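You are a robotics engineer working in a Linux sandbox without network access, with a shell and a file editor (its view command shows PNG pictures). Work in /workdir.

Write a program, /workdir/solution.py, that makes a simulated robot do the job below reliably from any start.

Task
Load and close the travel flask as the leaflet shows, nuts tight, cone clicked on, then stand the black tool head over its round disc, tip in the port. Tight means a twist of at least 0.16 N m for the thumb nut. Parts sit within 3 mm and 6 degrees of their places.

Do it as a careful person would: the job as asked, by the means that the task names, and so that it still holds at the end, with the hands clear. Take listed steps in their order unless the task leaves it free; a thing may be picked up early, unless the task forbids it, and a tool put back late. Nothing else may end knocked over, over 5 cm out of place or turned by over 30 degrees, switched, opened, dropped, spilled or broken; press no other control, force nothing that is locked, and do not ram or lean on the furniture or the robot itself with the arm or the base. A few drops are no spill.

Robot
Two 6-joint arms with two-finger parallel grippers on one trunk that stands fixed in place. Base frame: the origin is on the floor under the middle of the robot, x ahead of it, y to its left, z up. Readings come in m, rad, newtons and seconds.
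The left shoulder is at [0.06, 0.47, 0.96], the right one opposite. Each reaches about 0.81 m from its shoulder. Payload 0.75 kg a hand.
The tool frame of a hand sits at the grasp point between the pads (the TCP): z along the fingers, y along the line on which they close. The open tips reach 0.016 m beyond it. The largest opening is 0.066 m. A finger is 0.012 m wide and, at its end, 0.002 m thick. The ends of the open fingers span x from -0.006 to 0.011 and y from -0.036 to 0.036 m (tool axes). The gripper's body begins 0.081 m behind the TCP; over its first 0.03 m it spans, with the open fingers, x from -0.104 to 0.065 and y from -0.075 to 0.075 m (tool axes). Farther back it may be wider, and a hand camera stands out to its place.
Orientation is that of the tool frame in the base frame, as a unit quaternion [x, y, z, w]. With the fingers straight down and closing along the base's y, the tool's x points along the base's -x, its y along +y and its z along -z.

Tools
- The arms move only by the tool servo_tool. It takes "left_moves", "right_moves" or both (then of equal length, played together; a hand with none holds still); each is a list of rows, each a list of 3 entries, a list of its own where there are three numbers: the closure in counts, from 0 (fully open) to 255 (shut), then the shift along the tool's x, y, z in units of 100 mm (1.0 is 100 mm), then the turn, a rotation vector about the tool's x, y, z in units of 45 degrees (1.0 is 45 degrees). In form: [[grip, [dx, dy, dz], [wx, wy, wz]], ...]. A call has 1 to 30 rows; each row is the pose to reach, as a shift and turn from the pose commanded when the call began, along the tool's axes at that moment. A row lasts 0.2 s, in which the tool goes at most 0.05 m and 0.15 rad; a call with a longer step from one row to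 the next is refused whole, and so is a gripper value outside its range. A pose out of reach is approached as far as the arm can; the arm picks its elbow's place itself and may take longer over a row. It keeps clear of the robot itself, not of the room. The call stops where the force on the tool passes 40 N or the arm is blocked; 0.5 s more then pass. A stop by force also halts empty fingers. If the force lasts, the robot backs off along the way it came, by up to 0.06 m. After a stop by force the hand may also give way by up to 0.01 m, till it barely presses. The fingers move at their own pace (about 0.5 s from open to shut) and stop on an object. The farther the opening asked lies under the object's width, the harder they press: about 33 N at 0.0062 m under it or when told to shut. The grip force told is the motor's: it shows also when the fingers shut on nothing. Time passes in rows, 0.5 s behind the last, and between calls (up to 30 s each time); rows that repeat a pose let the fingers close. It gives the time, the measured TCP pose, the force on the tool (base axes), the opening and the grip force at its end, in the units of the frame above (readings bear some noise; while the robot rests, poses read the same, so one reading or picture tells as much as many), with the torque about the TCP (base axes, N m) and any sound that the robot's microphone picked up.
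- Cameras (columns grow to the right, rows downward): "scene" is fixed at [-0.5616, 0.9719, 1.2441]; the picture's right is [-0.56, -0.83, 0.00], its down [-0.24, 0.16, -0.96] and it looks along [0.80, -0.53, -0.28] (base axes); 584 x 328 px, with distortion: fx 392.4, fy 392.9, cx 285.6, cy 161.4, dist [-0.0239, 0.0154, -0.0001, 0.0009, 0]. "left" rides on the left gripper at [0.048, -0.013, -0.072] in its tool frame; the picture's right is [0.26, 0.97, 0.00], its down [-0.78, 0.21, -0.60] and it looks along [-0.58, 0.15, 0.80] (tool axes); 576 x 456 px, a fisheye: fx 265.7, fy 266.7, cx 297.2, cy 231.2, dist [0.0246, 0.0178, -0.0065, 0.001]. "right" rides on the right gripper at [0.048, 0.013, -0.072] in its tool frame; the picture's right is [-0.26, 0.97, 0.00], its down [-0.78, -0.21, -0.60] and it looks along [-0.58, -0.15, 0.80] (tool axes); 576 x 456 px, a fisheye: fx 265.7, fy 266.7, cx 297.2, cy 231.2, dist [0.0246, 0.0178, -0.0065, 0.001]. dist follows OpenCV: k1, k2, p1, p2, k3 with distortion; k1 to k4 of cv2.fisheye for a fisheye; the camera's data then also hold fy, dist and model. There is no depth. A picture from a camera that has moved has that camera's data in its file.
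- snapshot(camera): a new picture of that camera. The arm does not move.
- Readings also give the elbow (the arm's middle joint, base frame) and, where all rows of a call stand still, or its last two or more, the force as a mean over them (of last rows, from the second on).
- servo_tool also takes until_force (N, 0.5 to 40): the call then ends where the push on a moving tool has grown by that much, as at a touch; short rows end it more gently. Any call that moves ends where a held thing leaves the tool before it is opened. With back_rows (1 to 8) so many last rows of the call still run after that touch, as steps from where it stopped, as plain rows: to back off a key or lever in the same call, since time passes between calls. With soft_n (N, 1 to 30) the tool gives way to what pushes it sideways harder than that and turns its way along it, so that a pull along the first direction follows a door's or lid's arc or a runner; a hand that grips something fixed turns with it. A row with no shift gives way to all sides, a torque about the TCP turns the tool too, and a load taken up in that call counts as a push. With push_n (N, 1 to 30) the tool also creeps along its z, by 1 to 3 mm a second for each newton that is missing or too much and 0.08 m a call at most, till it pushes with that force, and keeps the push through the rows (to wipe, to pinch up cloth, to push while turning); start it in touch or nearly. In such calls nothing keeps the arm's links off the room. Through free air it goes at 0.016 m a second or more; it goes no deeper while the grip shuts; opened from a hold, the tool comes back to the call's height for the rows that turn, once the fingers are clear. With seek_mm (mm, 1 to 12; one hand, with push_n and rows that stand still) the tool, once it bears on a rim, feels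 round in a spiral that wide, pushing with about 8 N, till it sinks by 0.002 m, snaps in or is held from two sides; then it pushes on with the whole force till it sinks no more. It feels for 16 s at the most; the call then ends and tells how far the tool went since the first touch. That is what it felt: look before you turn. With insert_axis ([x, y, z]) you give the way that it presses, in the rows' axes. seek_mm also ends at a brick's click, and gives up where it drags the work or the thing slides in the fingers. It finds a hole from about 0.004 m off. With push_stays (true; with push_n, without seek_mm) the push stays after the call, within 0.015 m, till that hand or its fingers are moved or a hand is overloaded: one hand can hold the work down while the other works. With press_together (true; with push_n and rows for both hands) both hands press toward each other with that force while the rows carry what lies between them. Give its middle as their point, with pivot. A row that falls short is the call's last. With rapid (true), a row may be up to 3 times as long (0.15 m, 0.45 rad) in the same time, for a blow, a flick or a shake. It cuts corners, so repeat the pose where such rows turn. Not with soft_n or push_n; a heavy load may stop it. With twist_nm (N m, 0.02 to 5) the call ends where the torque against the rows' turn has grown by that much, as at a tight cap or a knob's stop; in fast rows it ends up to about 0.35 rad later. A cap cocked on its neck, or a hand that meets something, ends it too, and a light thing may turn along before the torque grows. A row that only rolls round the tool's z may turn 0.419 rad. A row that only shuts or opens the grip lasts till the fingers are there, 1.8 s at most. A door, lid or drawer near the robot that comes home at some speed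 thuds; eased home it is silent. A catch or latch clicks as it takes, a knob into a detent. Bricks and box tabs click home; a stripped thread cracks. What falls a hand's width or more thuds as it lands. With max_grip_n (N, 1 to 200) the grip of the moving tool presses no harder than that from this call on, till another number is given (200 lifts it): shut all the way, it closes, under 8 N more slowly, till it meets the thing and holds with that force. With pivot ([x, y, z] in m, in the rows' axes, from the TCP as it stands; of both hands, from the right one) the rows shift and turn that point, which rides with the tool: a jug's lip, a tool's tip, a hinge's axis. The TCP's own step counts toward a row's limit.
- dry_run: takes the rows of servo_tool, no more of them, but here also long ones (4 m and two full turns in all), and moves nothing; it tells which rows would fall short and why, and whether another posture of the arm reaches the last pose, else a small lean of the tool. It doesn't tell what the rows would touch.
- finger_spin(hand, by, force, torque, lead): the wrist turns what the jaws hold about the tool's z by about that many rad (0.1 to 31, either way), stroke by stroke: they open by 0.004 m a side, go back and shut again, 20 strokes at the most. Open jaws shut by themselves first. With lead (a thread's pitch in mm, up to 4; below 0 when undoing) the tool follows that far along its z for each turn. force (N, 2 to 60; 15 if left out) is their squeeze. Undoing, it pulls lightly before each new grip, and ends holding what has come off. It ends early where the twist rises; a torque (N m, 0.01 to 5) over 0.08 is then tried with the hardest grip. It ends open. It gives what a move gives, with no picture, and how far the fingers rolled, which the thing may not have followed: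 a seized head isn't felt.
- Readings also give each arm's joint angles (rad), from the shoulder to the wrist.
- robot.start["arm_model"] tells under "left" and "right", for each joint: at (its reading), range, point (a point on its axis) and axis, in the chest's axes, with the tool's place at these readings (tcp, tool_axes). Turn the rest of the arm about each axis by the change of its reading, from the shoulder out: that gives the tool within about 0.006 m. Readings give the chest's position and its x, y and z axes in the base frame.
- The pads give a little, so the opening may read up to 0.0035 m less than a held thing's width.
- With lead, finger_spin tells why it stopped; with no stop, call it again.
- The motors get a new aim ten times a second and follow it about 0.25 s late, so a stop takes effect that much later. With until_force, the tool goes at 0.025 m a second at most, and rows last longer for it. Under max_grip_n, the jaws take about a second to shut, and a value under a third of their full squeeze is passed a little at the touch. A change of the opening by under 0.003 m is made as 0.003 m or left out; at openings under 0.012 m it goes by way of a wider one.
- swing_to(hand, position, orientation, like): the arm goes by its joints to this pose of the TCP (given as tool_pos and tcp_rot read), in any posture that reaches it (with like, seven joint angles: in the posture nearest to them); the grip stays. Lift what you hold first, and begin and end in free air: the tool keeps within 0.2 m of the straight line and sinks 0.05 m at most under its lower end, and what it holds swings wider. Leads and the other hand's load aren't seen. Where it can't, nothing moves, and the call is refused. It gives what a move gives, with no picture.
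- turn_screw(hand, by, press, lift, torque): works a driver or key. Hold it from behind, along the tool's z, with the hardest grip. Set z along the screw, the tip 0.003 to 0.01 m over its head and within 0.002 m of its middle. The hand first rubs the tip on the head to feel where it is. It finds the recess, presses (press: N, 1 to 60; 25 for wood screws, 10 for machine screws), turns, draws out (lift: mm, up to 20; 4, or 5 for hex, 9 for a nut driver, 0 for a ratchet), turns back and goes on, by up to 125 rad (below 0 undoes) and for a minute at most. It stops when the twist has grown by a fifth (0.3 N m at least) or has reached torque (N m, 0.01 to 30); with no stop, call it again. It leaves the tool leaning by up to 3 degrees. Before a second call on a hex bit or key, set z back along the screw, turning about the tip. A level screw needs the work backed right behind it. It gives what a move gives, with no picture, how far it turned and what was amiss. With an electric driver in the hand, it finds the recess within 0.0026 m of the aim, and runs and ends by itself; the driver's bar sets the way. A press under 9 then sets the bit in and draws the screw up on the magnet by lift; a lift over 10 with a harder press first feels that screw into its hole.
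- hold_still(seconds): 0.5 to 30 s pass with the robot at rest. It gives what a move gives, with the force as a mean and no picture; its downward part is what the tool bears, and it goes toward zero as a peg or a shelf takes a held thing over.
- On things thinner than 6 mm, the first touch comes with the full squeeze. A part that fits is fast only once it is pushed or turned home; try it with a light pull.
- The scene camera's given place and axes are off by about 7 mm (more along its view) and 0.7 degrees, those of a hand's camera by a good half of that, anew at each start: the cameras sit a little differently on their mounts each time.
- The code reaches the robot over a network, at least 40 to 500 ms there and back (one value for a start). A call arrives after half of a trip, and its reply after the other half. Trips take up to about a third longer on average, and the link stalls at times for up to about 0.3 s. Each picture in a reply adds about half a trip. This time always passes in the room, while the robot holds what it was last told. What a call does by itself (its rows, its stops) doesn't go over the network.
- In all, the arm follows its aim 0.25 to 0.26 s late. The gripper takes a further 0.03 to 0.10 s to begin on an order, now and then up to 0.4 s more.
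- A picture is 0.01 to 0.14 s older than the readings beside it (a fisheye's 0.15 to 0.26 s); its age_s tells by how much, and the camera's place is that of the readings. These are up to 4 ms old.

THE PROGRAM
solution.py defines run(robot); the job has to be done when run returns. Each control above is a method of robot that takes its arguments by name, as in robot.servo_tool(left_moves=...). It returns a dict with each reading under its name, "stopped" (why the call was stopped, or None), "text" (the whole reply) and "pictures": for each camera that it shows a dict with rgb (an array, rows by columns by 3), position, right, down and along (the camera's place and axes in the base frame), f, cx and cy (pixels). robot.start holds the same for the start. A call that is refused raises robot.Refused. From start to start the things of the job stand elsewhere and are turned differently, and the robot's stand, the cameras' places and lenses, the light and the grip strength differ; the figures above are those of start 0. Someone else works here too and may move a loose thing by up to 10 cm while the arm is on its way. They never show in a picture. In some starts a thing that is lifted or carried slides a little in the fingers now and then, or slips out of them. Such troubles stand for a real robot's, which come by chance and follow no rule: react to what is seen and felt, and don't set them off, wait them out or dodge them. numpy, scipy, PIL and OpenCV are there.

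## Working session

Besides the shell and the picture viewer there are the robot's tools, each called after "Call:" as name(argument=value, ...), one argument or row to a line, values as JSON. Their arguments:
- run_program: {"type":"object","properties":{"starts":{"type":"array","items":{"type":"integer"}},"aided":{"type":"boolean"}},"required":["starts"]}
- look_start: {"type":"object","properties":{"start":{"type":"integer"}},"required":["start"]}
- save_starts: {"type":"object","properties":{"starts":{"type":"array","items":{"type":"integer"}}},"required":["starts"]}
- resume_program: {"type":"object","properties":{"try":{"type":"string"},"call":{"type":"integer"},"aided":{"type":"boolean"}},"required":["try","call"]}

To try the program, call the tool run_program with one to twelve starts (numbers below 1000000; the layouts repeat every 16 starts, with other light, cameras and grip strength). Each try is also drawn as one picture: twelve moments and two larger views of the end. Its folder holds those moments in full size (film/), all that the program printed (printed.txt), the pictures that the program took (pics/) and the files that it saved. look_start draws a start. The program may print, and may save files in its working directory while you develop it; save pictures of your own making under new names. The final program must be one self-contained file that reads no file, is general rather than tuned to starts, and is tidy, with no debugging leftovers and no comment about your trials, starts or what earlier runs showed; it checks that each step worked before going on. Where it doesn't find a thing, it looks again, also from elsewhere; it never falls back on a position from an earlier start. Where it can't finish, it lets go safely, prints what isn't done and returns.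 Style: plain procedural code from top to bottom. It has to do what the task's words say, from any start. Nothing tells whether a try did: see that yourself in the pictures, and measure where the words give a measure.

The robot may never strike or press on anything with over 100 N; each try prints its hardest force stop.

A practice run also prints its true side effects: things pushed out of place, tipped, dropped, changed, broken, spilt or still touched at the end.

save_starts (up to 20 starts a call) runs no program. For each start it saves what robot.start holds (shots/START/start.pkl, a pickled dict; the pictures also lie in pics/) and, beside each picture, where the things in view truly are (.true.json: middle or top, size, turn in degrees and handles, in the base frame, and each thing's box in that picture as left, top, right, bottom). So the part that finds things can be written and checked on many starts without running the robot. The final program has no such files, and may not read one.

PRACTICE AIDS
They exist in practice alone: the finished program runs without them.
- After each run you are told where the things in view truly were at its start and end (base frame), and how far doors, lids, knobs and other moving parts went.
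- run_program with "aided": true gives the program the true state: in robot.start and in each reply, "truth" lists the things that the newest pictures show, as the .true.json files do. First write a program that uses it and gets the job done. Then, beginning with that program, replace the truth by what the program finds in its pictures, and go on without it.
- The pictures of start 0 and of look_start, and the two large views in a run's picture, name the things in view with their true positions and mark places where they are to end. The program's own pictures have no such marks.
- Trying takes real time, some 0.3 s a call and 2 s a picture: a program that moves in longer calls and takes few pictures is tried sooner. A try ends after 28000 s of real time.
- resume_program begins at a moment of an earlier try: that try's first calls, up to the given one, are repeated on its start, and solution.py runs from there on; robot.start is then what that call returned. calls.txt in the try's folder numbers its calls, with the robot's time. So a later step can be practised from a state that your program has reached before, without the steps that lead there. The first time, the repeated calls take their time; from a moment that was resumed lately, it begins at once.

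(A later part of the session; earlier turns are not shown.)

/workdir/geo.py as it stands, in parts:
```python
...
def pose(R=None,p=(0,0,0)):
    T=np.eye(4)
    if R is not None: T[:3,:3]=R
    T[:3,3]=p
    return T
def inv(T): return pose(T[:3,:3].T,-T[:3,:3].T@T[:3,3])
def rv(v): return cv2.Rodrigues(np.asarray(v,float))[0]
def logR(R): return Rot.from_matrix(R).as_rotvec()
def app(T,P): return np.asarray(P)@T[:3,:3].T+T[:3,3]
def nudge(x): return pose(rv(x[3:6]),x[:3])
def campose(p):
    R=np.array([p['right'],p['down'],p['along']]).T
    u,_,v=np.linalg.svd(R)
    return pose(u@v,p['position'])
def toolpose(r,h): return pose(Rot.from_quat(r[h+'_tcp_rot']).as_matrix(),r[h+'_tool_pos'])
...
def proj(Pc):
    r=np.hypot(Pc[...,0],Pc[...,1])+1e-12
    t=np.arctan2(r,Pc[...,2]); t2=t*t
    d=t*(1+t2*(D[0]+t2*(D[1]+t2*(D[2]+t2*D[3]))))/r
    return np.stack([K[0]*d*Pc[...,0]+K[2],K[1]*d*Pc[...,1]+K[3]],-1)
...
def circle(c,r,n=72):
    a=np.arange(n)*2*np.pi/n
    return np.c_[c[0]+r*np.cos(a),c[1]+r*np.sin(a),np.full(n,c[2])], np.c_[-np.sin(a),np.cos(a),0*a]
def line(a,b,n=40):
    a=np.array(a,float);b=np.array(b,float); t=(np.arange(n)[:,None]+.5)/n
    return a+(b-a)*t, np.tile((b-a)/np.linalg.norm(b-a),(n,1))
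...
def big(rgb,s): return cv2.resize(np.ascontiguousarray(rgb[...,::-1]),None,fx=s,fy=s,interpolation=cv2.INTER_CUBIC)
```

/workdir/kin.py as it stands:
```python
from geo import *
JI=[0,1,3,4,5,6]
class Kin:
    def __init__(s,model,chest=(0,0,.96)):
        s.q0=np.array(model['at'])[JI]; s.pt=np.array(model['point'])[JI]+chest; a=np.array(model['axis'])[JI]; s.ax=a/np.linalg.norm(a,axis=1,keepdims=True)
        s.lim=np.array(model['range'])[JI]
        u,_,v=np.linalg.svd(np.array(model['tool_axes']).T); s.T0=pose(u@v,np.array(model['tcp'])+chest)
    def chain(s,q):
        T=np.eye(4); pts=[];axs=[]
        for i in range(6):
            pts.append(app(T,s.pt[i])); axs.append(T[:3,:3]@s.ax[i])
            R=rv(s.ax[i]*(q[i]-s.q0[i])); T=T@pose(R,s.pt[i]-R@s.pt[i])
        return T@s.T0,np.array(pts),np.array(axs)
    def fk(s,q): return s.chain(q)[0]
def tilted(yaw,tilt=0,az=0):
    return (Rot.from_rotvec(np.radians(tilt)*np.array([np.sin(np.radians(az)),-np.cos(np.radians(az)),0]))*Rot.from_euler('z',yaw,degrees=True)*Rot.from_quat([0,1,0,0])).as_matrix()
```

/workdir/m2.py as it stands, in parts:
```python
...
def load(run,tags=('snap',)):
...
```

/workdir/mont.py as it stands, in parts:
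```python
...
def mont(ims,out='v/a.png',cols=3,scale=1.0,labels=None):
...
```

View /workdir/v/a.png

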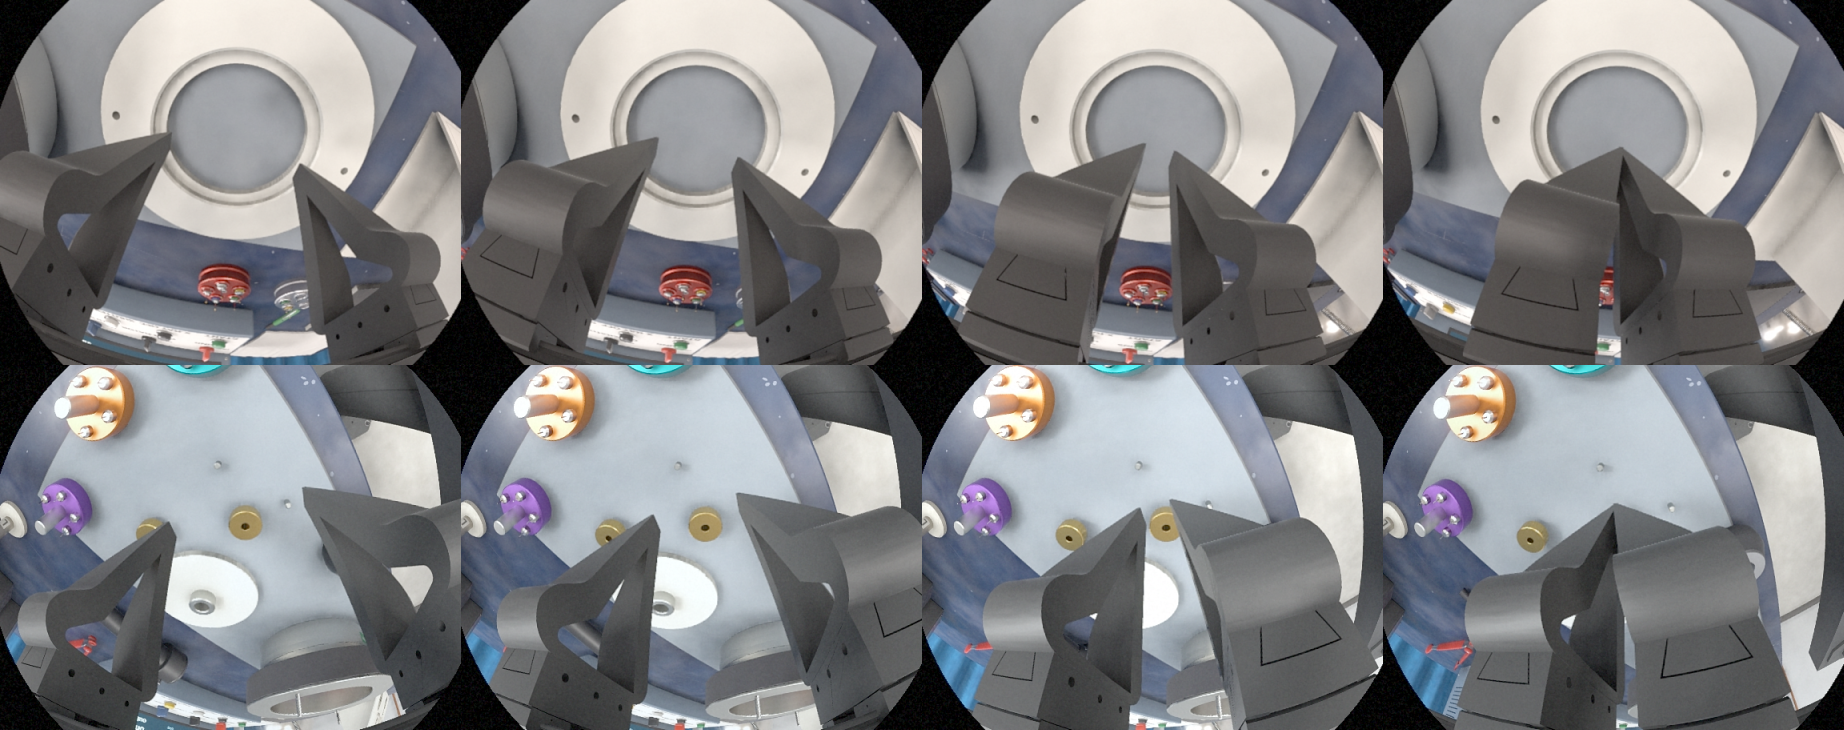

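View /workdir/v/b.png

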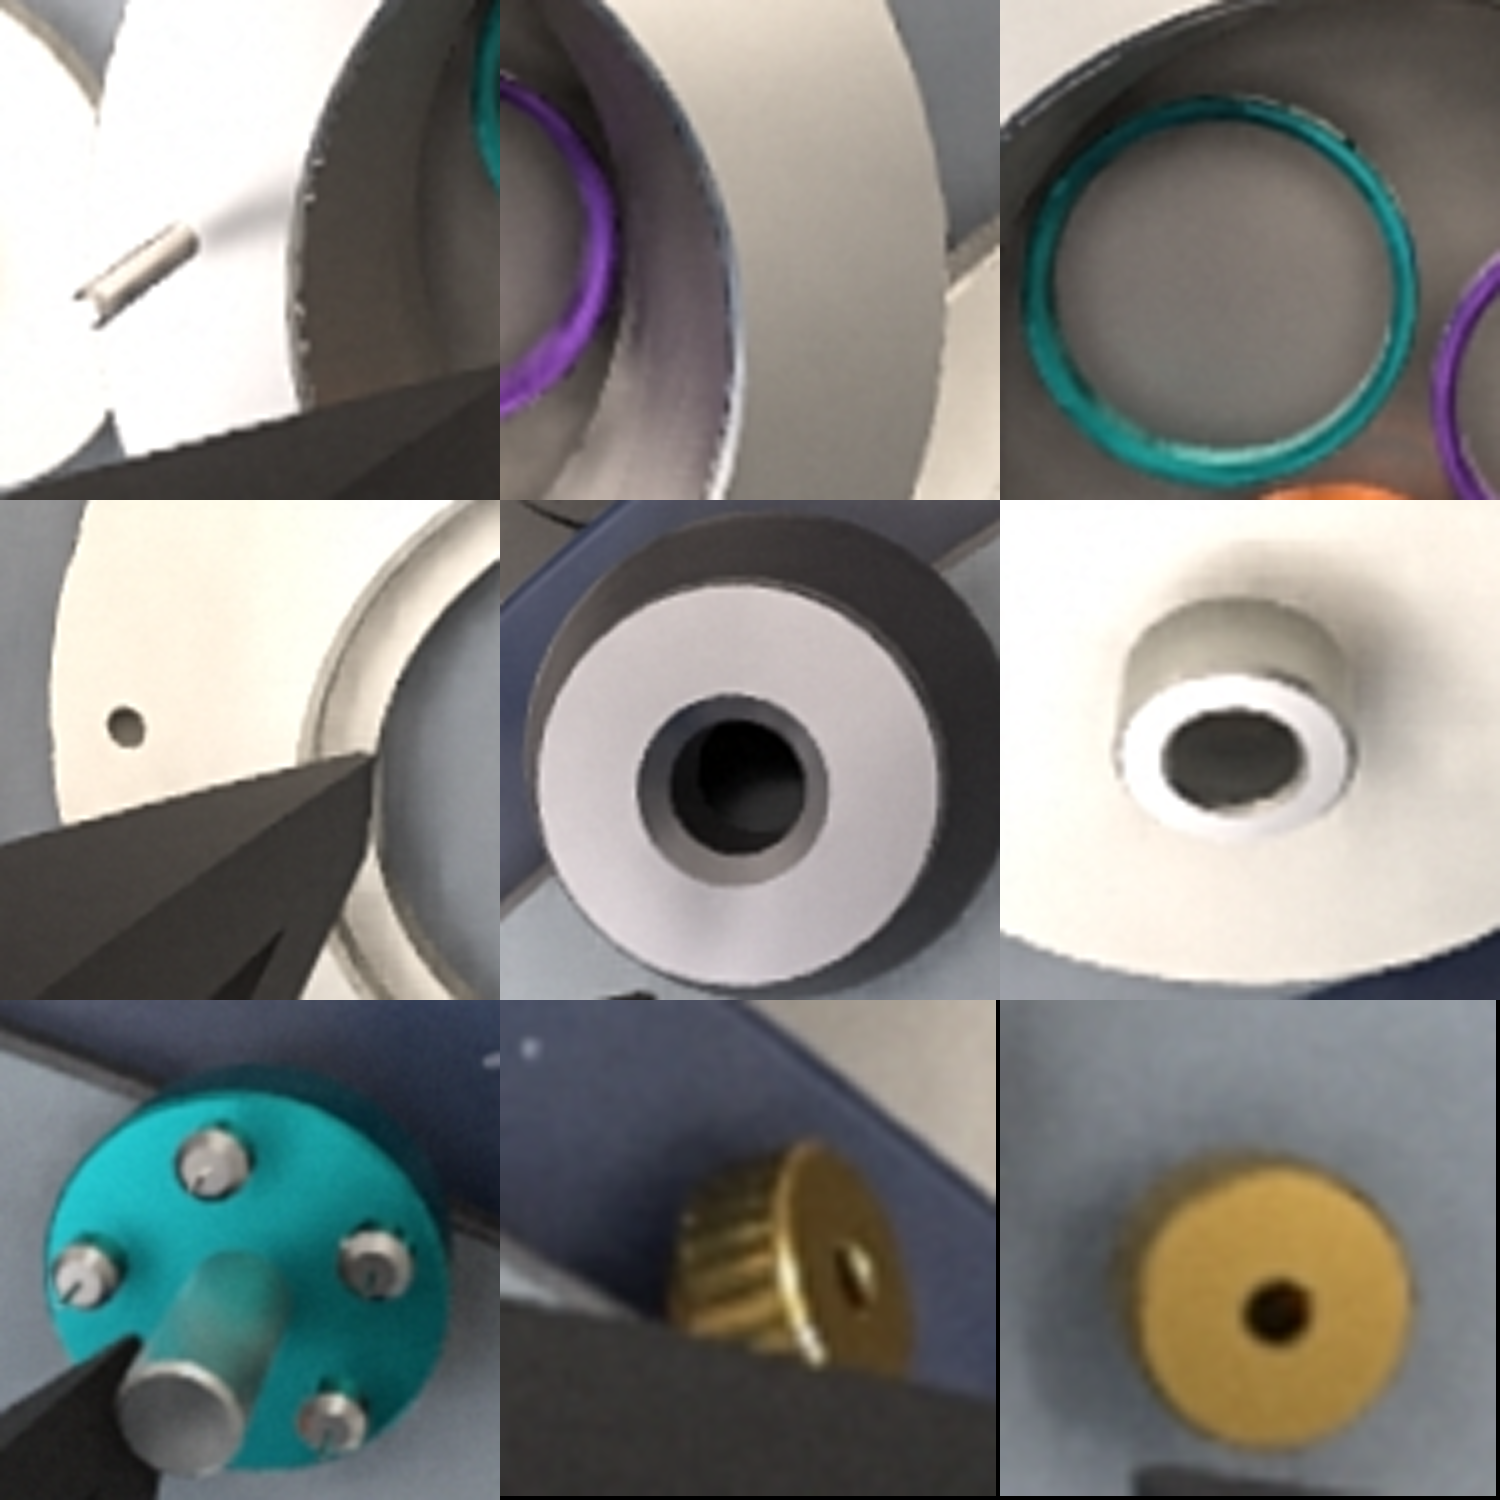

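```bash
cd /workdir; export OMP_NUM_THREADS=1; cat >> kin.py <<'EOF'
def ik(k,T,q):
    q=q.copy()
    for _ in range(30):
        A,p,a=k.chain(q); e=np.r_[T[:3,3]-A[:3,3],logR(T[:3,:3]@A[:3,:3].T)]
        J=np.vstack([np.cross(a,A[:3,3]-p).T,a.T]); q+=J.T@np.linalg.solve(J@J.T+1e-8*np.eye(6),e)
        if abs(e).max()<1e-7: break
    return q
def tau(k,q):
    T,pts,axs=k.chain(q)
    ms=[(.8,(pts[1]+pts[2])/2,2),(.4,(pts[2]+pts[3])/2,3),(.4,(pts[3]+pts[4])/2,4),(.2,(pts[4]+pts[5])/2,5),(.7,app(T,[-.01,0,-.09]),6)]
    return np.array([sum(np.cross(c-pts[i],[0,0,-9.81*m])@axs[i] for m,c,n in ms if n>i) for i in range(6)])
EOF
python3 - <<'EOF'
from kin import *
for run in('005_start9','005_start12'):
  log=pickle.load(open(f'runs/{run}/log.pkl','rb'))
  for h in('left','right'):
    k=Kin(log[0][1]['arm_model'][h]); prev=k.q0; rows=[]
    for i,(t,r) in enumerate(log):
        if t=='swing' and np.linalg.norm(np.array(r[h+'_tool_pos'])-r['cmd'][:3,3])<.04 and i+1<len(log) and log[i+1][0]=='hold':
            r2=log[i+1][1]; q1=np.array(r[h+'_joint angles'])[JI]
            q=ik(k,toolpose(r2,h),np.array(r2[h+'_joint angles'])[JI]); qc=ik(k,r['cmd'],q)
            T,p,a=k.chain(q); J=np.vstack([np.cross(a,T[:3,3]-p).T,a.T]); tq=J.T@np.r_[r2[h+'_wrist_force'],r2[h+'_ft_torque']]
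            rows.append((q-qc,qc-prev,tau(k,q),tq,q-q1))
        if h+'_joint angles' in r: prev=np.array(r[h+'_joint angles'])[JI]
    E,Dq,TA,TQ,LT=[np.array(x) for x in zip(*rows)]
    print(run,h,len(E),'late move deg',np.round(np.degrees(LT.std(0)),2))
    for j in range(6):
        A=np.c_[np.ones(len(E)),np.sign(Dq[:,j]),TA[:,j]]; ok=abs(Dq[:,j])>.03
        c=np.linalg.lstsq(A[ok],np.degrees(E[ok,j]),rcond=None)[0]
        B=np.c_[np.ones(len(E)),E[:,j],TA[:,j]]; d=np.linalg.lstsq(B,TQ[:,j],rcond=None)[0]
        print('  j',j,'const,sign,grav',np.round(c,2),'res',np.round(np.std(A[ok]@c-np.degrees(E[ok,j])),2),'| torque fit',np.round(d,2),np.round(np.std(B@d-TQ[:,j]),2))
EOF
```

```text
005_start9 left 30 late move deg [0.06 0.11 0.16 0.12 0.12 0.15]
  j 0 const,sign,grav [ 0.03 -0.23  0.  ] res 0.11 | torque fit [ 0.1  17.22  0.  ] 0.24
  j 1 const,sign,grav [-0.16 -0.61  0.17] res 0.15 | torque fit [ -0.25 -34.54   0.2 ] 0.32
  j 2 const,sign,grav [ 0.29 -0.51  0.07] res 0.13 | torque fit [ -1.74 247.58  -0.12] 0.83
  j 3 const,sign,grav [-0.07 -0.07  0.93] res 0.11 | torque fit [ 0.02 -3.54  0.01] 0.12
  j 4 const,sign,grav [ 0.01 -0.06  0.61] res 0.14 | torque fit [   0.21 -199.18   -0.4 ] 1.41
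  j 5 const,sign,grav [-0.   -0.32  0.48] res 0.15 | torque fit [-0.01 11.46 -1.07] 0.04
005_start9 right 30 late move deg [0.04 0.09 0.14 0.11 0.15 0.15]
  j 0 const,sign,grav [-0.03 -0.23  0.  ] res 0.14 | torque fit [-0.04 31.15  0.  ] 0.4
  j 1 const,sign,grav [-0.27 -0.71  0.18] res 0.13 | torque fit [-0.21 -7.65  0.09] 0.56
  j 2 const,sign,grav [-2.01 -0.43  0.62] res 0.2 | torque fit [ 10.87 225.14  -3.15] 1.09
  j 3 const,sign,grav [ 0.   -0.1   0.43] res 0.14 | torque fit [-0.01 -0.73  0.07] 0.13
  j 4 const,sign,grav [ 0.12 -0.15 -0.28] res 0.19 | torque fit [   0.5  -177.1    -2.26] 1.42
  j 5 const,sign,grav [-0.03 -0.34 -0.42] res 0.18 | torque fit [ 0.01  9.86 -0.42] 0.03
005_start12 left 30 late move deg [0.04 0.1  0.18 0.12 0.12 0.13]
  j 0 const,sign,grav [ 0.01 -0.15  0.  ] res 0.09 | torque fit [ 0.02 41.26  0.  ] 0.29
  j 1 const,sign,grav [-0.46 -0.69  0.2 ] res 0.12 | torque fit [ -0.01 -40.51   0.16] 0.28
  j 2 const,sign,grav [ 1.13 -0.46 -0.14] res 0.15 | torque fit [ -7.23 271.16   1.18] 0.67
  j 3 const,sign,grav [-0.05 -0.04  0.43] res 0.13 | torque fit [-0.    5.62 -0.01] 0.13
  j 4 const,sign,grav [-0.   -0.07  0.34] res 0.13 | torque fit [  -0.07 -314.19    5.23] 1.5
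  j 5 const,sign,grav [ 0.05 -0.3  -6.11] res 0.16 | torque fit [-0.01 12.24  0.14] 0.04
005_start12 right 30 late move deg [0.04 0.08 0.14 0.1  0.1  0.13]
  j 0 const,sign,grav [ 0.01 -0.31  0.  ] res 0.11 | torque fit [-0.04 43.96  0.  ] 0.28
  j 1 const,sign,grav [-0.17 -0.59  0.17] res 0.14 | torque fit [  0.11 -39.32   0.13] 0.38
  j 2 const,sign,grav [ 0.83 -0.43 -0.07] res 0.15 | torque fit [  2.68 256.83  -1.24] 0.91
  j 3 const,sign,grav [-0.03 -0.07  0.89] res 0.15 | torque fit [ 0.   12.59 -0.27] 0.15
  j 4 const,sign,grav [-0.05 -0.11  0.81] res 0.16 | torque fit [   0.42 -124.02   -3.33] 1.29
  j 5 const,sign,grav [-0.01 -0.37  2.49] res 0.21 | torque fit [-0.    9.78 -2.28] 0.04
```

```bash
cd /workdir; export OMP_NUM_THREADS=1; python3 - <<'EOF'
from kin import *
def nominal(h):
    s=1 if h=='left' else -1
    return dict(at=[0]*7,point=[[.06,.47*s,-.048],[.06,.47*s,0],[0,0,0],[.11955,.47*s,.3],[.11955,.47*s,.5],[.11955,.47*s,.6],[.11955,.47*s,.7]],axis=[[0,0,-s],[0,1,0],[0,0,1],[0,1,0],[0,0,-s],[0,1,0],[0,0,-s]],range=[[0,0]]*7,tcp=[.11955,.47*s,.7997],tool_axes=np.eye(3))
for run in('005_start9',):
  log=pickle.load(open(f'runs/{run}/log.pkl','rb'))
  for h in('left','right'):
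    k=Kin(nominal(h)); A=[];B=[];C=[]
    for i,(t,r) in enumerate(log):
        if t=='snap' and h in r['pictures']:
            rd=log[i-1][1]; F=k.fk(np.array(rd[h+'_joint angles'])[JI]); Tt=toolpose(rd,h); Tc=campose(r['pictures'][h])
            f=lambda E:np.r_[E[:3,3]*1000,np.degrees(logR(E[:3,:3]))]
            A.append(f(inv(F)@Tt)); B.append(f(inv(F)@Tc)); C.append(f(inv(Tt)@Tc))
    for n,X in zip(('fk-tool','fk-cam','tool-cam'),(A,B,C)): print(h,n,np.round(np.mean(X,0),2),np.round(np.std(X,0),3))
  n=0
  for t,r in log[1:30]:
    if t in('swing','hold','servo'): print(t,r['clock'],r['right_tool_pos'],r['right_tcp_rot'],r['right_joint angles'],r['left_joint angles'])
EOF
```

```text
left fk-tool [-0.13  0.01 -0.01 -0.01 -0.07 -0.04] [0.206 0.226 0.312 0.046 0.058 0.059]
left fk-cam [ 48.95 -12.57 -71.17 -31.21 -24.03  72.3 ] [0.797 0.901 0.35  0.072 0.06  0.055]
left tool-cam [ 49.01 -12.54 -71.22 -31.15 -23.99  72.35] [0.719 0.855 0.315 0.062 0.047 0.043]
right fk-tool [-0.13 -0.01  0.06  0.01 -0.05  0.04] [0.245 0.293 0.316 0.076 0.073 0.072]
right fk-cam [ 47.76  12.7  -73.04 -25.68 -33.4  100.75] [0.384 0.74  0.337 0.064 0.064 0.056]
right tool-cam [ 47.83  12.66 -73.14 -25.65 -33.34 100.72] [0.346 0.685 0.201 0.056 0.062 0.051]
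swing 1.6 [0.3148, -0.1615, 1.0941] [-0.001, 1.0, -0.008, -0.005] [0.88, 0.164, 0.0, 1.248, 0.0, 1.749, 0.878] [0.34, -0.108, 0.0, 1.934, 0.01, 1.267, 1.545]
hold 2.8 [0.3148, -0.1616, 1.0941] [-0.001, 1.0, -0.008, -0.005] [0.88, 0.164, 0.0, 1.248, 0.0, 1.749, 0.878] [0.34, -0.108, 0.0, 1.936, 0.012, 1.267, 1.552]
swing 6.0 [0.3148, -0.1616, 1.094] [-0.001, 1.0, -0.008, -0.005] [0.881, 0.164, 0.0, 1.248, 0.0, 1.749, 0.878] [0.731, 0.195, 0.0, 1.517, -0.042, 1.045, -1.613]
hold 7.2 [0.3148, -0.1616, 1.094] [-0.001, 1.0, -0.008, -0.005] [0.881, 0.164, 0.0, 1.248, 0.0, 1.749, 0.878] [0.731, 0.197, 0.0, 1.515, -0.042, 1.045, -1.614]
swing 9.1 [0.3148, -0.1616, 1.094] [-0.001, 1.0, -0.008, -0.005] [0.881, 0.164, 0.0, 1.248, 0.0, 1.749, 0.878] [0.588, -0.035, 0.0, 1.817, -0.016, 1.452, -0.159]
hold 10.3 [0.3148, -0.1616, 1.094] [-0.001, 1.0, -0.008, -0.005] [0.881, 0.164, 0.0, 1.248, 0.0, 1.749, 0.878] [0.588, -0.037, 0.0, 1.819, -0.016, 1.452, -0.159]
servo 11.4 [0.3148, -0.1616, 1.094] [-0.001, 1.0, -0.008, -0.005] [0.881, 0.164, 0.0, 1.248, 0.0, 1.749, 0.878] [0.592, -0.016, 0.0, 1.796, -0.026, 1.496, -0.169]
hold 12.6 [0.3148, -0.1616, 1.094] [-0.001, 1.0, -0.008, -0.005] [0.881, 0.164, 0.0, 1.248, 0.0, 1.749, 0.878] [0.592, -0.014, 0.0, 1.796, -0.026, 1.497, -0.169]
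swing 14.0 [0.3148, -0.1616, 1.094] [-0.001, 1.0, -0.008, -0.005] [0.881, 0.164, 0.0, 1.248, 0.0, 1.749, 0.878] [0.456, 0.328, 0.0, 1.271, 0.031, 1.6, -0.785]
hold 15.2 [0.3148, -0.1616, 1.094] [-0.001, 1.0, -0.008, -0.005] [0.881, 0.164, 0.0, 1.248, 0.0, 1.749, 0.878] [0.456, 0.33, 0.0, 1.267, 0.031, 1.602, -0.789]
swing 17.4 [0.3148, -0.1616, 1.094] [-0.001, 1.0, -0.008, -0.005] [0.881, 0.164, 0.0, 1.248, 0.0, 1.749, 0.878] [0.59, -0.208, 0.0, 1.895, 0.014, 1.494, 0.986]
hold 18.6 [0.3148, -0.1616, 1.094] [-0.001, 1.0, -0.008, -0.005] [0.881, 0.164, 0.0, 1.248, 0.0, 1.749, 0.878] [0.592, -0.208, 0.0, 1.897, 0.014, 1.494, 0.986]
swing 19.9 [0.3148, -0.1616, 1.094] [-0.001, 1.0, -0.008, -0.005] [0.881, 0.164, 0.0, 1.248, 0.0, 1.749, 0.878] [0.752, -0.019, 0.0, 1.669, 0.002, 1.569, 1.609]
hold 21.1 [0.3148, -0.1616, 1.094] [-0.001, 1.0, -0.008, -0.005] [0.881, 0.164, 0.0, 1.248, 0.0, 1.749, 0.878] [0.752, -0.017, 0.0, 1.665, 0.002, 1.571, 1.613]
servo 22.2 [0.3148, -0.1616, 1.094] [-0.001, 1.0, -0.008, -0.005] [0.881, 0.164, 0.0, 1.248, 0.0, 1.749, 0.878] [0.737, -0.01, 0.0, 1.665, 0.031, 1.552, 1.611]
hold 23.4 [0.3148, -0.1616, 1.094] [-0.001, 1.0, -0.008, -0.005] [0.881, 0.164, 0.0, 1.248, 0.0, 1.749, 0.878] [0.737, -0.01, 0.0, 1.665, 0.031, 1.552, 1.611]
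swing 24.9 [0.3148, -0.1616, 1.094] [-0.001, 1.0, -0.008, -0.005] [0.881, 0.164, 0.0, 1.248, 0.0, 1.749, 0.878] [0.775, -0.283, 0.0, 2.08, 0.056, 1.031, 0.742]
hold 26.1 [0.3148, -0.1616, 1.094] [-0.001, 1.0, -0.008, -0.005] [0.881, 0.164, 0.0, 1.248, -0.002, 1.749, 0.878] [0.775, -0.284, 0.0, 2.082, 0.056, 1.03, 0.74]
swing 27.9 [0.3148, -0.1616, 1.094] [-0.001, 1.0, -0.008, -0.005] [0.881, 0.164, 0.0, 1.248, -0.002, 1.749, 0.878] [0.426, -0.112, 0.0, 1.801, 0.044, 1.306, -0.497]
hold 29.0 [0.3148, -0.1616, 1.094] [-0.001, 1.0, -0.008, -0.005] [0.881, 0.164, 0.0, 1.248, -0.002, 1.749, 0.878] [0.426, -0.112, 0.0, 1.799, 0.044, 1.306, -0.497]
```

```bash
cd /workdir; export OMP_NUM_THREADS=1; cat >> kin.py <<'EOF'
def nominal(h):
    s=1 if h=='left' else -1
    return dict(at=[0]*7,point=[[.06,.47*s,-.048],[.06,.47*s,0],[0,0,0],[.11955,.47*s,.3],[.11955,.47*s,.5],[.11955,.47*s,.6],[.11955,.47*s,.7]],axis=[[0,0,-s],[0,1,0],[0,0,1],[0,1,0],[0,0,-s],[0,1,0],[0,0,-s]],range=[[0,0]]*7,tcp=[.11955,.47*s,.7997],tool_axes=np.eye(3))
EOF
python3 - <<'EOF'
from kin import *
from scipy.optimize import least_squares
for run in('005_start9','005_start12'):
  log=pickle.load(open(f'runs/{run}/log.pkl','rb'))
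  for h in('left','right'):
    k=Kin(nominal(h)); D_=[]
    for i,(t,r) in enumerate(log):
        if t=='snap' and h in r['pictures']:
            rd=log[i-1][1]; q=np.array(rd[h+'_joint angles'])[JI]; D_.append((k.fk(q),toolpose(rd,h),campose(r['pictures'][h]),q))
    M0=inv(D_[0][1])@D_[0][2]
    for w in(0,1):
        def res(x):
            o=[]
            for d in D_:
                E=inv(nudge(x[:6])@d[w]@M0@nudge(x[6:]))@d[2]; o.append(np.r_[E[:3,3]*1000,np.degrees(logR(E[:3,:3]))*5])
            return np.ravel(o)
        s=least_squares(res,np.zeros(12)); print(run,h,w,np.round(s.x[:3]*1000,2),np.round(np.degrees(s.x[3:6]),2),np.round(s.fun.reshape(-1,6).std(0)/[1,1,1,5,5,5],3))
    Q=np.array([ik(k,d[1],d[3]) for d in D_]); Qr=np.array([d[3] for d in D_])
    st=np.linspace(.001,.004,30001); 
    for nm,X in(('read',Qr),):
        sc=[abs(np.exp(2j*np.pi*X[:,j][None]/st[:,None]).mean(1)) for j in range(6)]; sc=np.mean(sc,0); sc[st<.0012]=0; b=np.argsort(-sc)[:1]; print(nm,st[b],sc[b],2*np.pi/st[b])
EOF
```

```text
005_start9 left 0 [-0.19  0.11 -0.99] [-0.06 -0.03 -0.  ] [0.211 0.229 0.292 0.048 0.046 0.047]
005_start9 left 1 [-0.2   0.06 -1.31] [-0.05 -0.03  0.01] [0.166 0.136 0.158 0.037 0.035 0.039]
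read [0.0023] [0.5705] [2683.058]
005_start9 right 0 [ 0.69 -0.49  0.99] [-0.04 -0.02  0.05] [0.22  0.282 0.286 0.048 0.05  0.06 ]
005_start9 right 1 [ 0.33 -0.33  0.93] [-0.04  0.    0.02] [0.173 0.201 0.164 0.045 0.042 0.049]
read [0.0023] [0.5926] [2682.9435]
005_start12 left 0 [-1.96  0.56 -0.59] [0.   0.09 0.04] [0.221 0.271 0.304 0.043 0.05  0.051]
005_start12 left 1 [-2.27  0.66 -0.53] [0.   0.1  0.02] [0.157 0.173 0.17  0.046 0.049 0.039]
read [0.0023] [0.5914] [2682.9435]
005_start12 right 0 [-1.22  0.47  0.76] [-0.    0.08 -0.01] [0.204 0.295 0.316 0.054 0.046 0.04 ]
005_start12 right 1 [-1.46  0.46  0.87] [0.   0.09 0.  ] [0.146 0.184 0.145 0.044 0.045 0.048]
read [0.0017] [0.5647] [3599.6478]
```

```bash
cd /workdir; cat > exp_fric.py <<'EOF'
from kin import *
def run(robot):
    log=[('start',robot.start)]; rng=np.random.default_rng(0)
    cmd={}
    def swing(h,p,R):
        try: r=robot.swing_to(hand=h,position=list(p),orientation=Rot.from_matrix(R).as_quat().tolist()); cmd[h]=pose(R,p); log.append(('swing',dict(r,cmd=dict(cmd)))); return True
        except robot.Refused as e: print('refused',h,p,e); return False
    def servo(h,Ts,tag,g=0,**kw):
        rows=[]
        for T in Ts:
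            E=inv(cmd[h])@T; rows.append([g,(E[:3,3]*10).tolist(),(logR(E[:3,:3])/(np.pi/4)).tolist()])
        r=robot.servo_tool(**{h+'_moves':rows},**kw); cmd[h]=Ts[-1]; log.append((tag,dict(r,cmd=dict(cmd)))); return r
    def snap(h,tag='snap'):
        log.append(('hold',dict(robot.hold_still(seconds=1.),cmd=dict(cmd)))); log.append((tag,robot.snapshot(camera=h)))
    h='left'; k=Kin(nominal(h))
    swing('right',[.3,-.35,1.1],tilted(0))
    swing(h,[.40,.18,1.0],tilted(-40)); q=ik(k,cmd[h],np.array(log[-1][1]['left_joint angles'])[JI])
    for j in range(6):
        for s in [1]*12+[-1]*20+[1]*8:
            q[j]+=s*(.002 if j in(1,2) else .001); servo(h,[k.fk(q)]*3,f'step{j}')
    for n in range(24):
        q1=q+rng.uniform(-1,1,6)*[.15,.08,.08,.3,.3,.6]
        T=k.fk(q1)
        if T[2,3]<.99: continue
        servo(h,[k.fk(q+(q1-q)*t) for t in np.linspace(0,1,9)[1:]]+[T]*3,'big'); servo(h,[k.fk(q1+(q-q1)*t) for t in np.linspace(0,1,9)[1:]]+[k.fk(q)]*3,'big')
    # each gripper seen by the other camera
    Rr=Rot.from_euler('x',0).as_matrix()
    Z=np.array([0,1,0.]); X=np.array([0,0,-1.]); Rr=np.c_[X,np.cross(Z,X),Z]; Rr=rv([-.6,0,0])@Rr
    swing(h,[.25,.06,1.08],tilted(0)); swing('right',[.25,-.06,1.10],Rr)
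    for yaw,g in((0,0),(-90,0),(-90,255),(-180,255),(0,255)):
        swing(h,[.25,.06,1.08],tilted(yaw)); servo(h,[cmd[h]]*2,'grip',g); snap('right','side')
    pickle.dump(log,open('log.pkl','wb'))
EOF
cat > solution.py <<'EOF'
import sys; sys.path.insert(0,'/workdir')
from exp_fric import run
EOF
```

```text
(no output)
```

Call:
run_program(
  starts=[3],
)

```text
start 3: the program ran to its end; ended at 396 s after 294 calls; force stops 0; side effects: none; picture: runs/006_start3/film.png
truly, at the start (base frame, m): orange mini puck middle [0.415, -0.16, 0.83], turned -90.0 degrees; purple mini puck middle [0.537, -0.18, 0.828], turned -33.0 degrees; teal mini puck middle [0.337, -0.16, 0.83], turned -90.0 degrees; small ring lid middle [0.415, 0.405, 0.814], turned -90.0 degrees; small round disc middle [0.46, -0.005, 0.818], turned -90.0 degrees; tool head middle [0.605, -0.004, 0.825], turned 147.0 degrees; thumb nut middle [0.295, -0.057, 0.81], turned -112.0 degrees; thumb nut middle [0.412, -0.105, 0.815], turned 0.0 degrees; port cone middle [0.313, 0.034, 0.821], turned -95.0 degrees; travel flask middle [0.415, 0.18, 0.864], turned -90.0 degrees; flask board middle [0.415, 0.155, 0.808], turned -90.0 degrees; x-ray lamp middle [0.564, -0.3, 0.885], turned -90.0 degrees; left shutter lamp middle [0.602, -0.223, 0.885], turned -90.0 degrees; right shutter lamp middle [0.549, -0.376, 0.885], turned -90.0 degrees; left mirror knob middle [0.69, -0.237, 1.039], turned to 0.0 degrees (shut -150.0, open 150.0)
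truly, at the end (base frame, m): orange mini puck middle [0.415, -0.16, 0.83], turned -90.0 degrees; purple mini puck middle [0.537, -0.18, 0.828], turned -33.0 degrees; teal mini puck middle [0.337, -0.16, 0.83], turned -90.0 degrees; small ring lid middle [0.415, 0.405, 0.814], turned -90.0 degrees; small round disc middle [0.46, -0.005, 0.818], turned -90.0 degrees; tool head middle [0.605, -0.004, 0.825], turned 147.0 degrees; thumb nut middle [0.295, -0.057, 0.81], turned -112.0 degrees; thumb nut middle [0.412, -0.105, 0.815], turned 0.0 degrees; port cone middle [0.313, 0.034, 0.821], turned -95.0 degrees; travel flask middle [0.415, 0.18, 0.864], turned -90.0 degrees; flask board middle [0.415, 0.155, 0.808], turned -90.0 degrees; left shutter lamp middle [0.602, -0.223, 0.885], turned -90.0 degrees; x-ray lamp middle [0.564, -0.3, 0.885], turned -90.0 degrees
truly, parts that move: left mirror knob turns from -150 (shut) to 150 (open) degrees: 0 at the start, 0 to 0 on the way, 0 at the end; cream cable tag turns from -70 (shut) to 70 (open) degrees: -0 at the start, -0 to -0 on the way, -0 at the end; yellow cable tag turns from -70 (shut) to 70 (open) degrees: 0 at the start, 0 to 0 on the way, 0 at the end; right shutter button slides from 0 (shut) to 3 (open) mm: -0 at the start, -0 to -0 on the way, -0 at the end
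```

```bash
cd /workdir; export OMP_NUM_THREADS=1; cat > plot.py <<'EOF'
import cv2, numpy as np
def plot(series,w=600,h=300,title=''):
    im=np.full((h,w,3),255,np.uint8); X=np.concatenate([np.asarray(s[0],float) for s in series]); Y=np.concatenate([np.asarray(s[1],float) for s in series])
    x0,x1,y0,y1=X.min(),X.max()+1e-9,Y.min(),Y.max()+1e-9
    cols=[(200,0,0),(0,0,220),(0,150,0),(0,160,200),(160,0,160),(0,0,0)]
    for (x,y),c in zip(series,cols*3):
        p=np.c_[(np.asarray(x)-x0)/(x1-x0)*(w-60)+50,h-20-(np.asarray(y)-y0)/(y1-y0)*(h-40)].astype(np.int32)
        cv2.polylines(im,[p],False,c,1,cv2.LINE_AA)
        for u in p: cv2.circle(im,tuple(u),2,c,-1)
    for t,p in((f'{y1:.3g}',(0,25)),(f'{y0:.3g}',(0,h-20)),(f'{x0:.3g}',(50,h-4)),(f'{x1:.3g}',(w-50,h-4)),(title,(100,14))): cv2.putText(im,t,p,0,.45,(0,0,0),1)
    return im
EOF
python3 - <<'EOF'
from kin import *; from plot import plot; from mont import mont
log=pickle.load(open('runs/006_start3/log.pkl','rb')); h='left'; k=Kin(nominal(h)); ims=[]
def qs(r):
    q=np.array(r[h+'_joint angles'])[JI]; return ik(k,r['cmd'][h],q),ik(k,toolpose(r,h),q),q
for j in range(6):
    A=np.array([qs(r) for t,r in log if t==f'step{j}'])[:,:,j]*1000; A-=A[0,0]
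    ims.append(plot([(A[:,0],A[:,1]),(A[:,0],A[:,2])],450,300,f'j{j} mrad'))
mont(ims,cols=3)
A=np.array([qs(r) for t,r in log if t=='big']); print(np.round((A[:,1]-A[:,0])*1000,1)[:14]); print(np.round(np.diff(A[:,0],axis=0)*1000)[:5])
g=lambda im:(255*(im/255.)**.55).astype(np.uint8)
mont([g(big(r['pictures']['right']['rgb'],1)) for t,r in log if t=='side'],'v/b.png')
EOF
```

```text
[[-5.8 30.2 14.3  4.5  0.3 -9.1]
 [ 5.9  9.4  1.  -7.7  3.2  6.9]
 [-4.7  5.1  4.1 -6.5 -8.2  2.9]
 [ 3.  29.7 10.4  5.3  2.7 -4.4]
 [-3.6 31.3  0.6  0.3 -0.3 -5.2]
 [ 0.8  7.4 18.2  0.9 -0.4  2.8]
 [ 3.8 18.7 14.9  5.9  0.5 -4.9]
 [-3.7  7.8  5.7 -1.4 -0.2  3. ]
 [-3.6 28.4  1.8 -7.1 -1.8 -3.1]
 [ 4.2  7.7 16.9  1.7  2.6  6.2]
 [-3.8 26.4 14.6 -4.5  2.7  7.8]
 [ 5.   9.1  3.2 -0.2 -1.5 -3.6]
 [-4.7 32.9 11.1 -6.7  7.7 -4.6]
 [ 2.5  6.4  3.6  4.7 -3.1  2.3]]
[[ -41.   37.   73.  290. -188. -495.]
 [  32.   37.    7.  261.  190. -597.]
 [ -32.  -37.   -7. -261. -190.  597.]
 [ 107.  -75.   37. -195.  218.   50.]
 [-107.   75.  -37.  195. -218.  -50.]]
```

View /workdir/v/a.png

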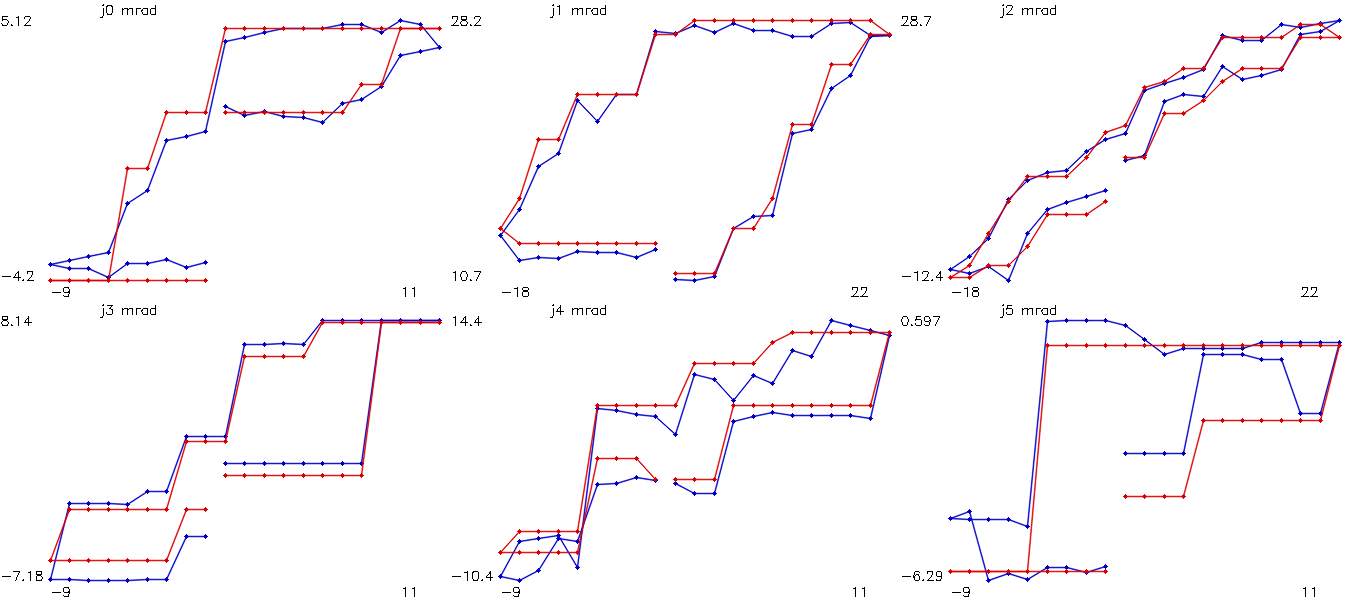

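View /workdir/v/b.png

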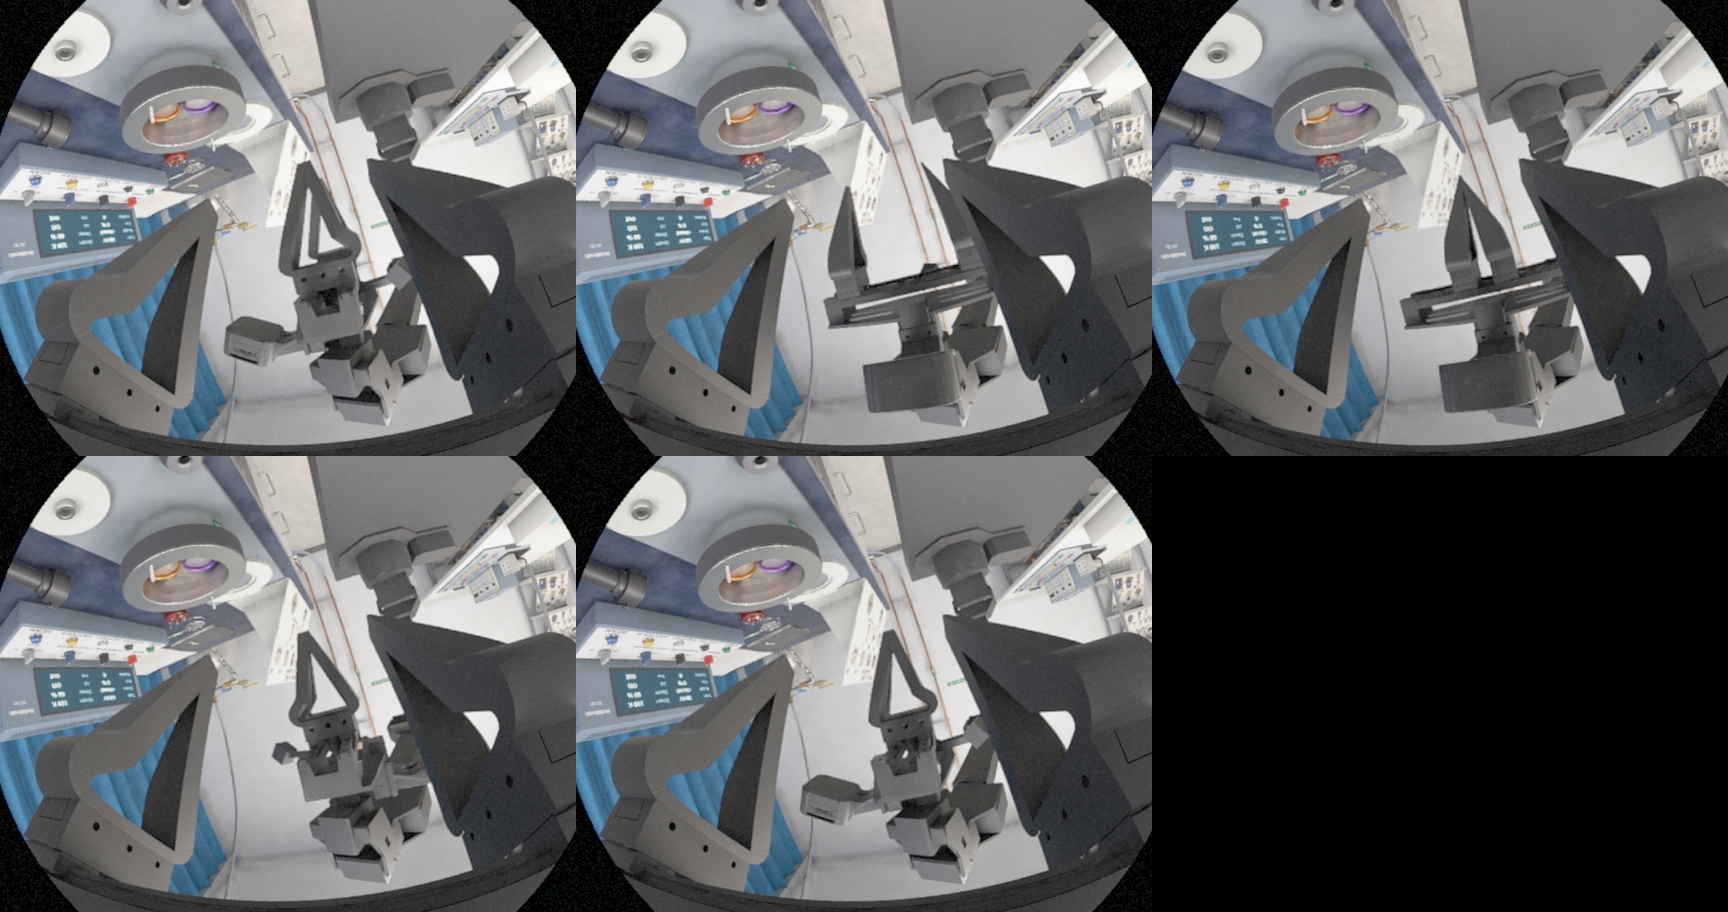

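```bash
cd /workdir; export OMP_NUM_THREADS=1; python3 - <<'EOF'
from kin import *; from mont import mont
log=pickle.load(open('runs/006_start3/log.pkl','rb')); ims=[]
S=[(log[i-1][1],r) for i,(t,r) in enumerate(log) if t=='side']
for n,ax in((4,0),(2,1),(1,1)):
    rd,r=S[n]; p=r['pictures']['right']; Tl=toolpose(rd,'left'); Tc=campose(p)
    u,v=np.meshgrid(np.arange(-300,300)/2500,np.arange(-560,100)/2500); P=np.zeros(u.shape+(3,)); P[...,ax]=u; P[...,2]=v
    q=proj(app(inv(Tc)@Tl,P)).astype(np.float32)
    im=cv2.remap(np.ascontiguousarray(p['rgb'][...,::-1]),q[...,0],q[...,1],cv2.INTER_CUBIC); im=(255*(im/255.)**.55).astype(np.uint8)
    for a in range(-120,121,20):
        cv2.line(im,(int(300+a*2.5),0),(int(300+a*2.5),660),(0,200,0),1); cv2.putText(im,str(a),(int(300+a*2.5)-10,650),0,.4,(0,0,255),1)
    for a in range(-220,41,20):
        cv2.line(im,(0,int(560+a*2.5)),(600,int(560+a*2.5)),(0,200,0),1); cv2.putText(im,str(a),(0,int(560+a*2.5)),0,.4,(0,0,255),1)
    ims.append(im)
mont(ims,cols=3)
EOF
```

```text
(no output)
```

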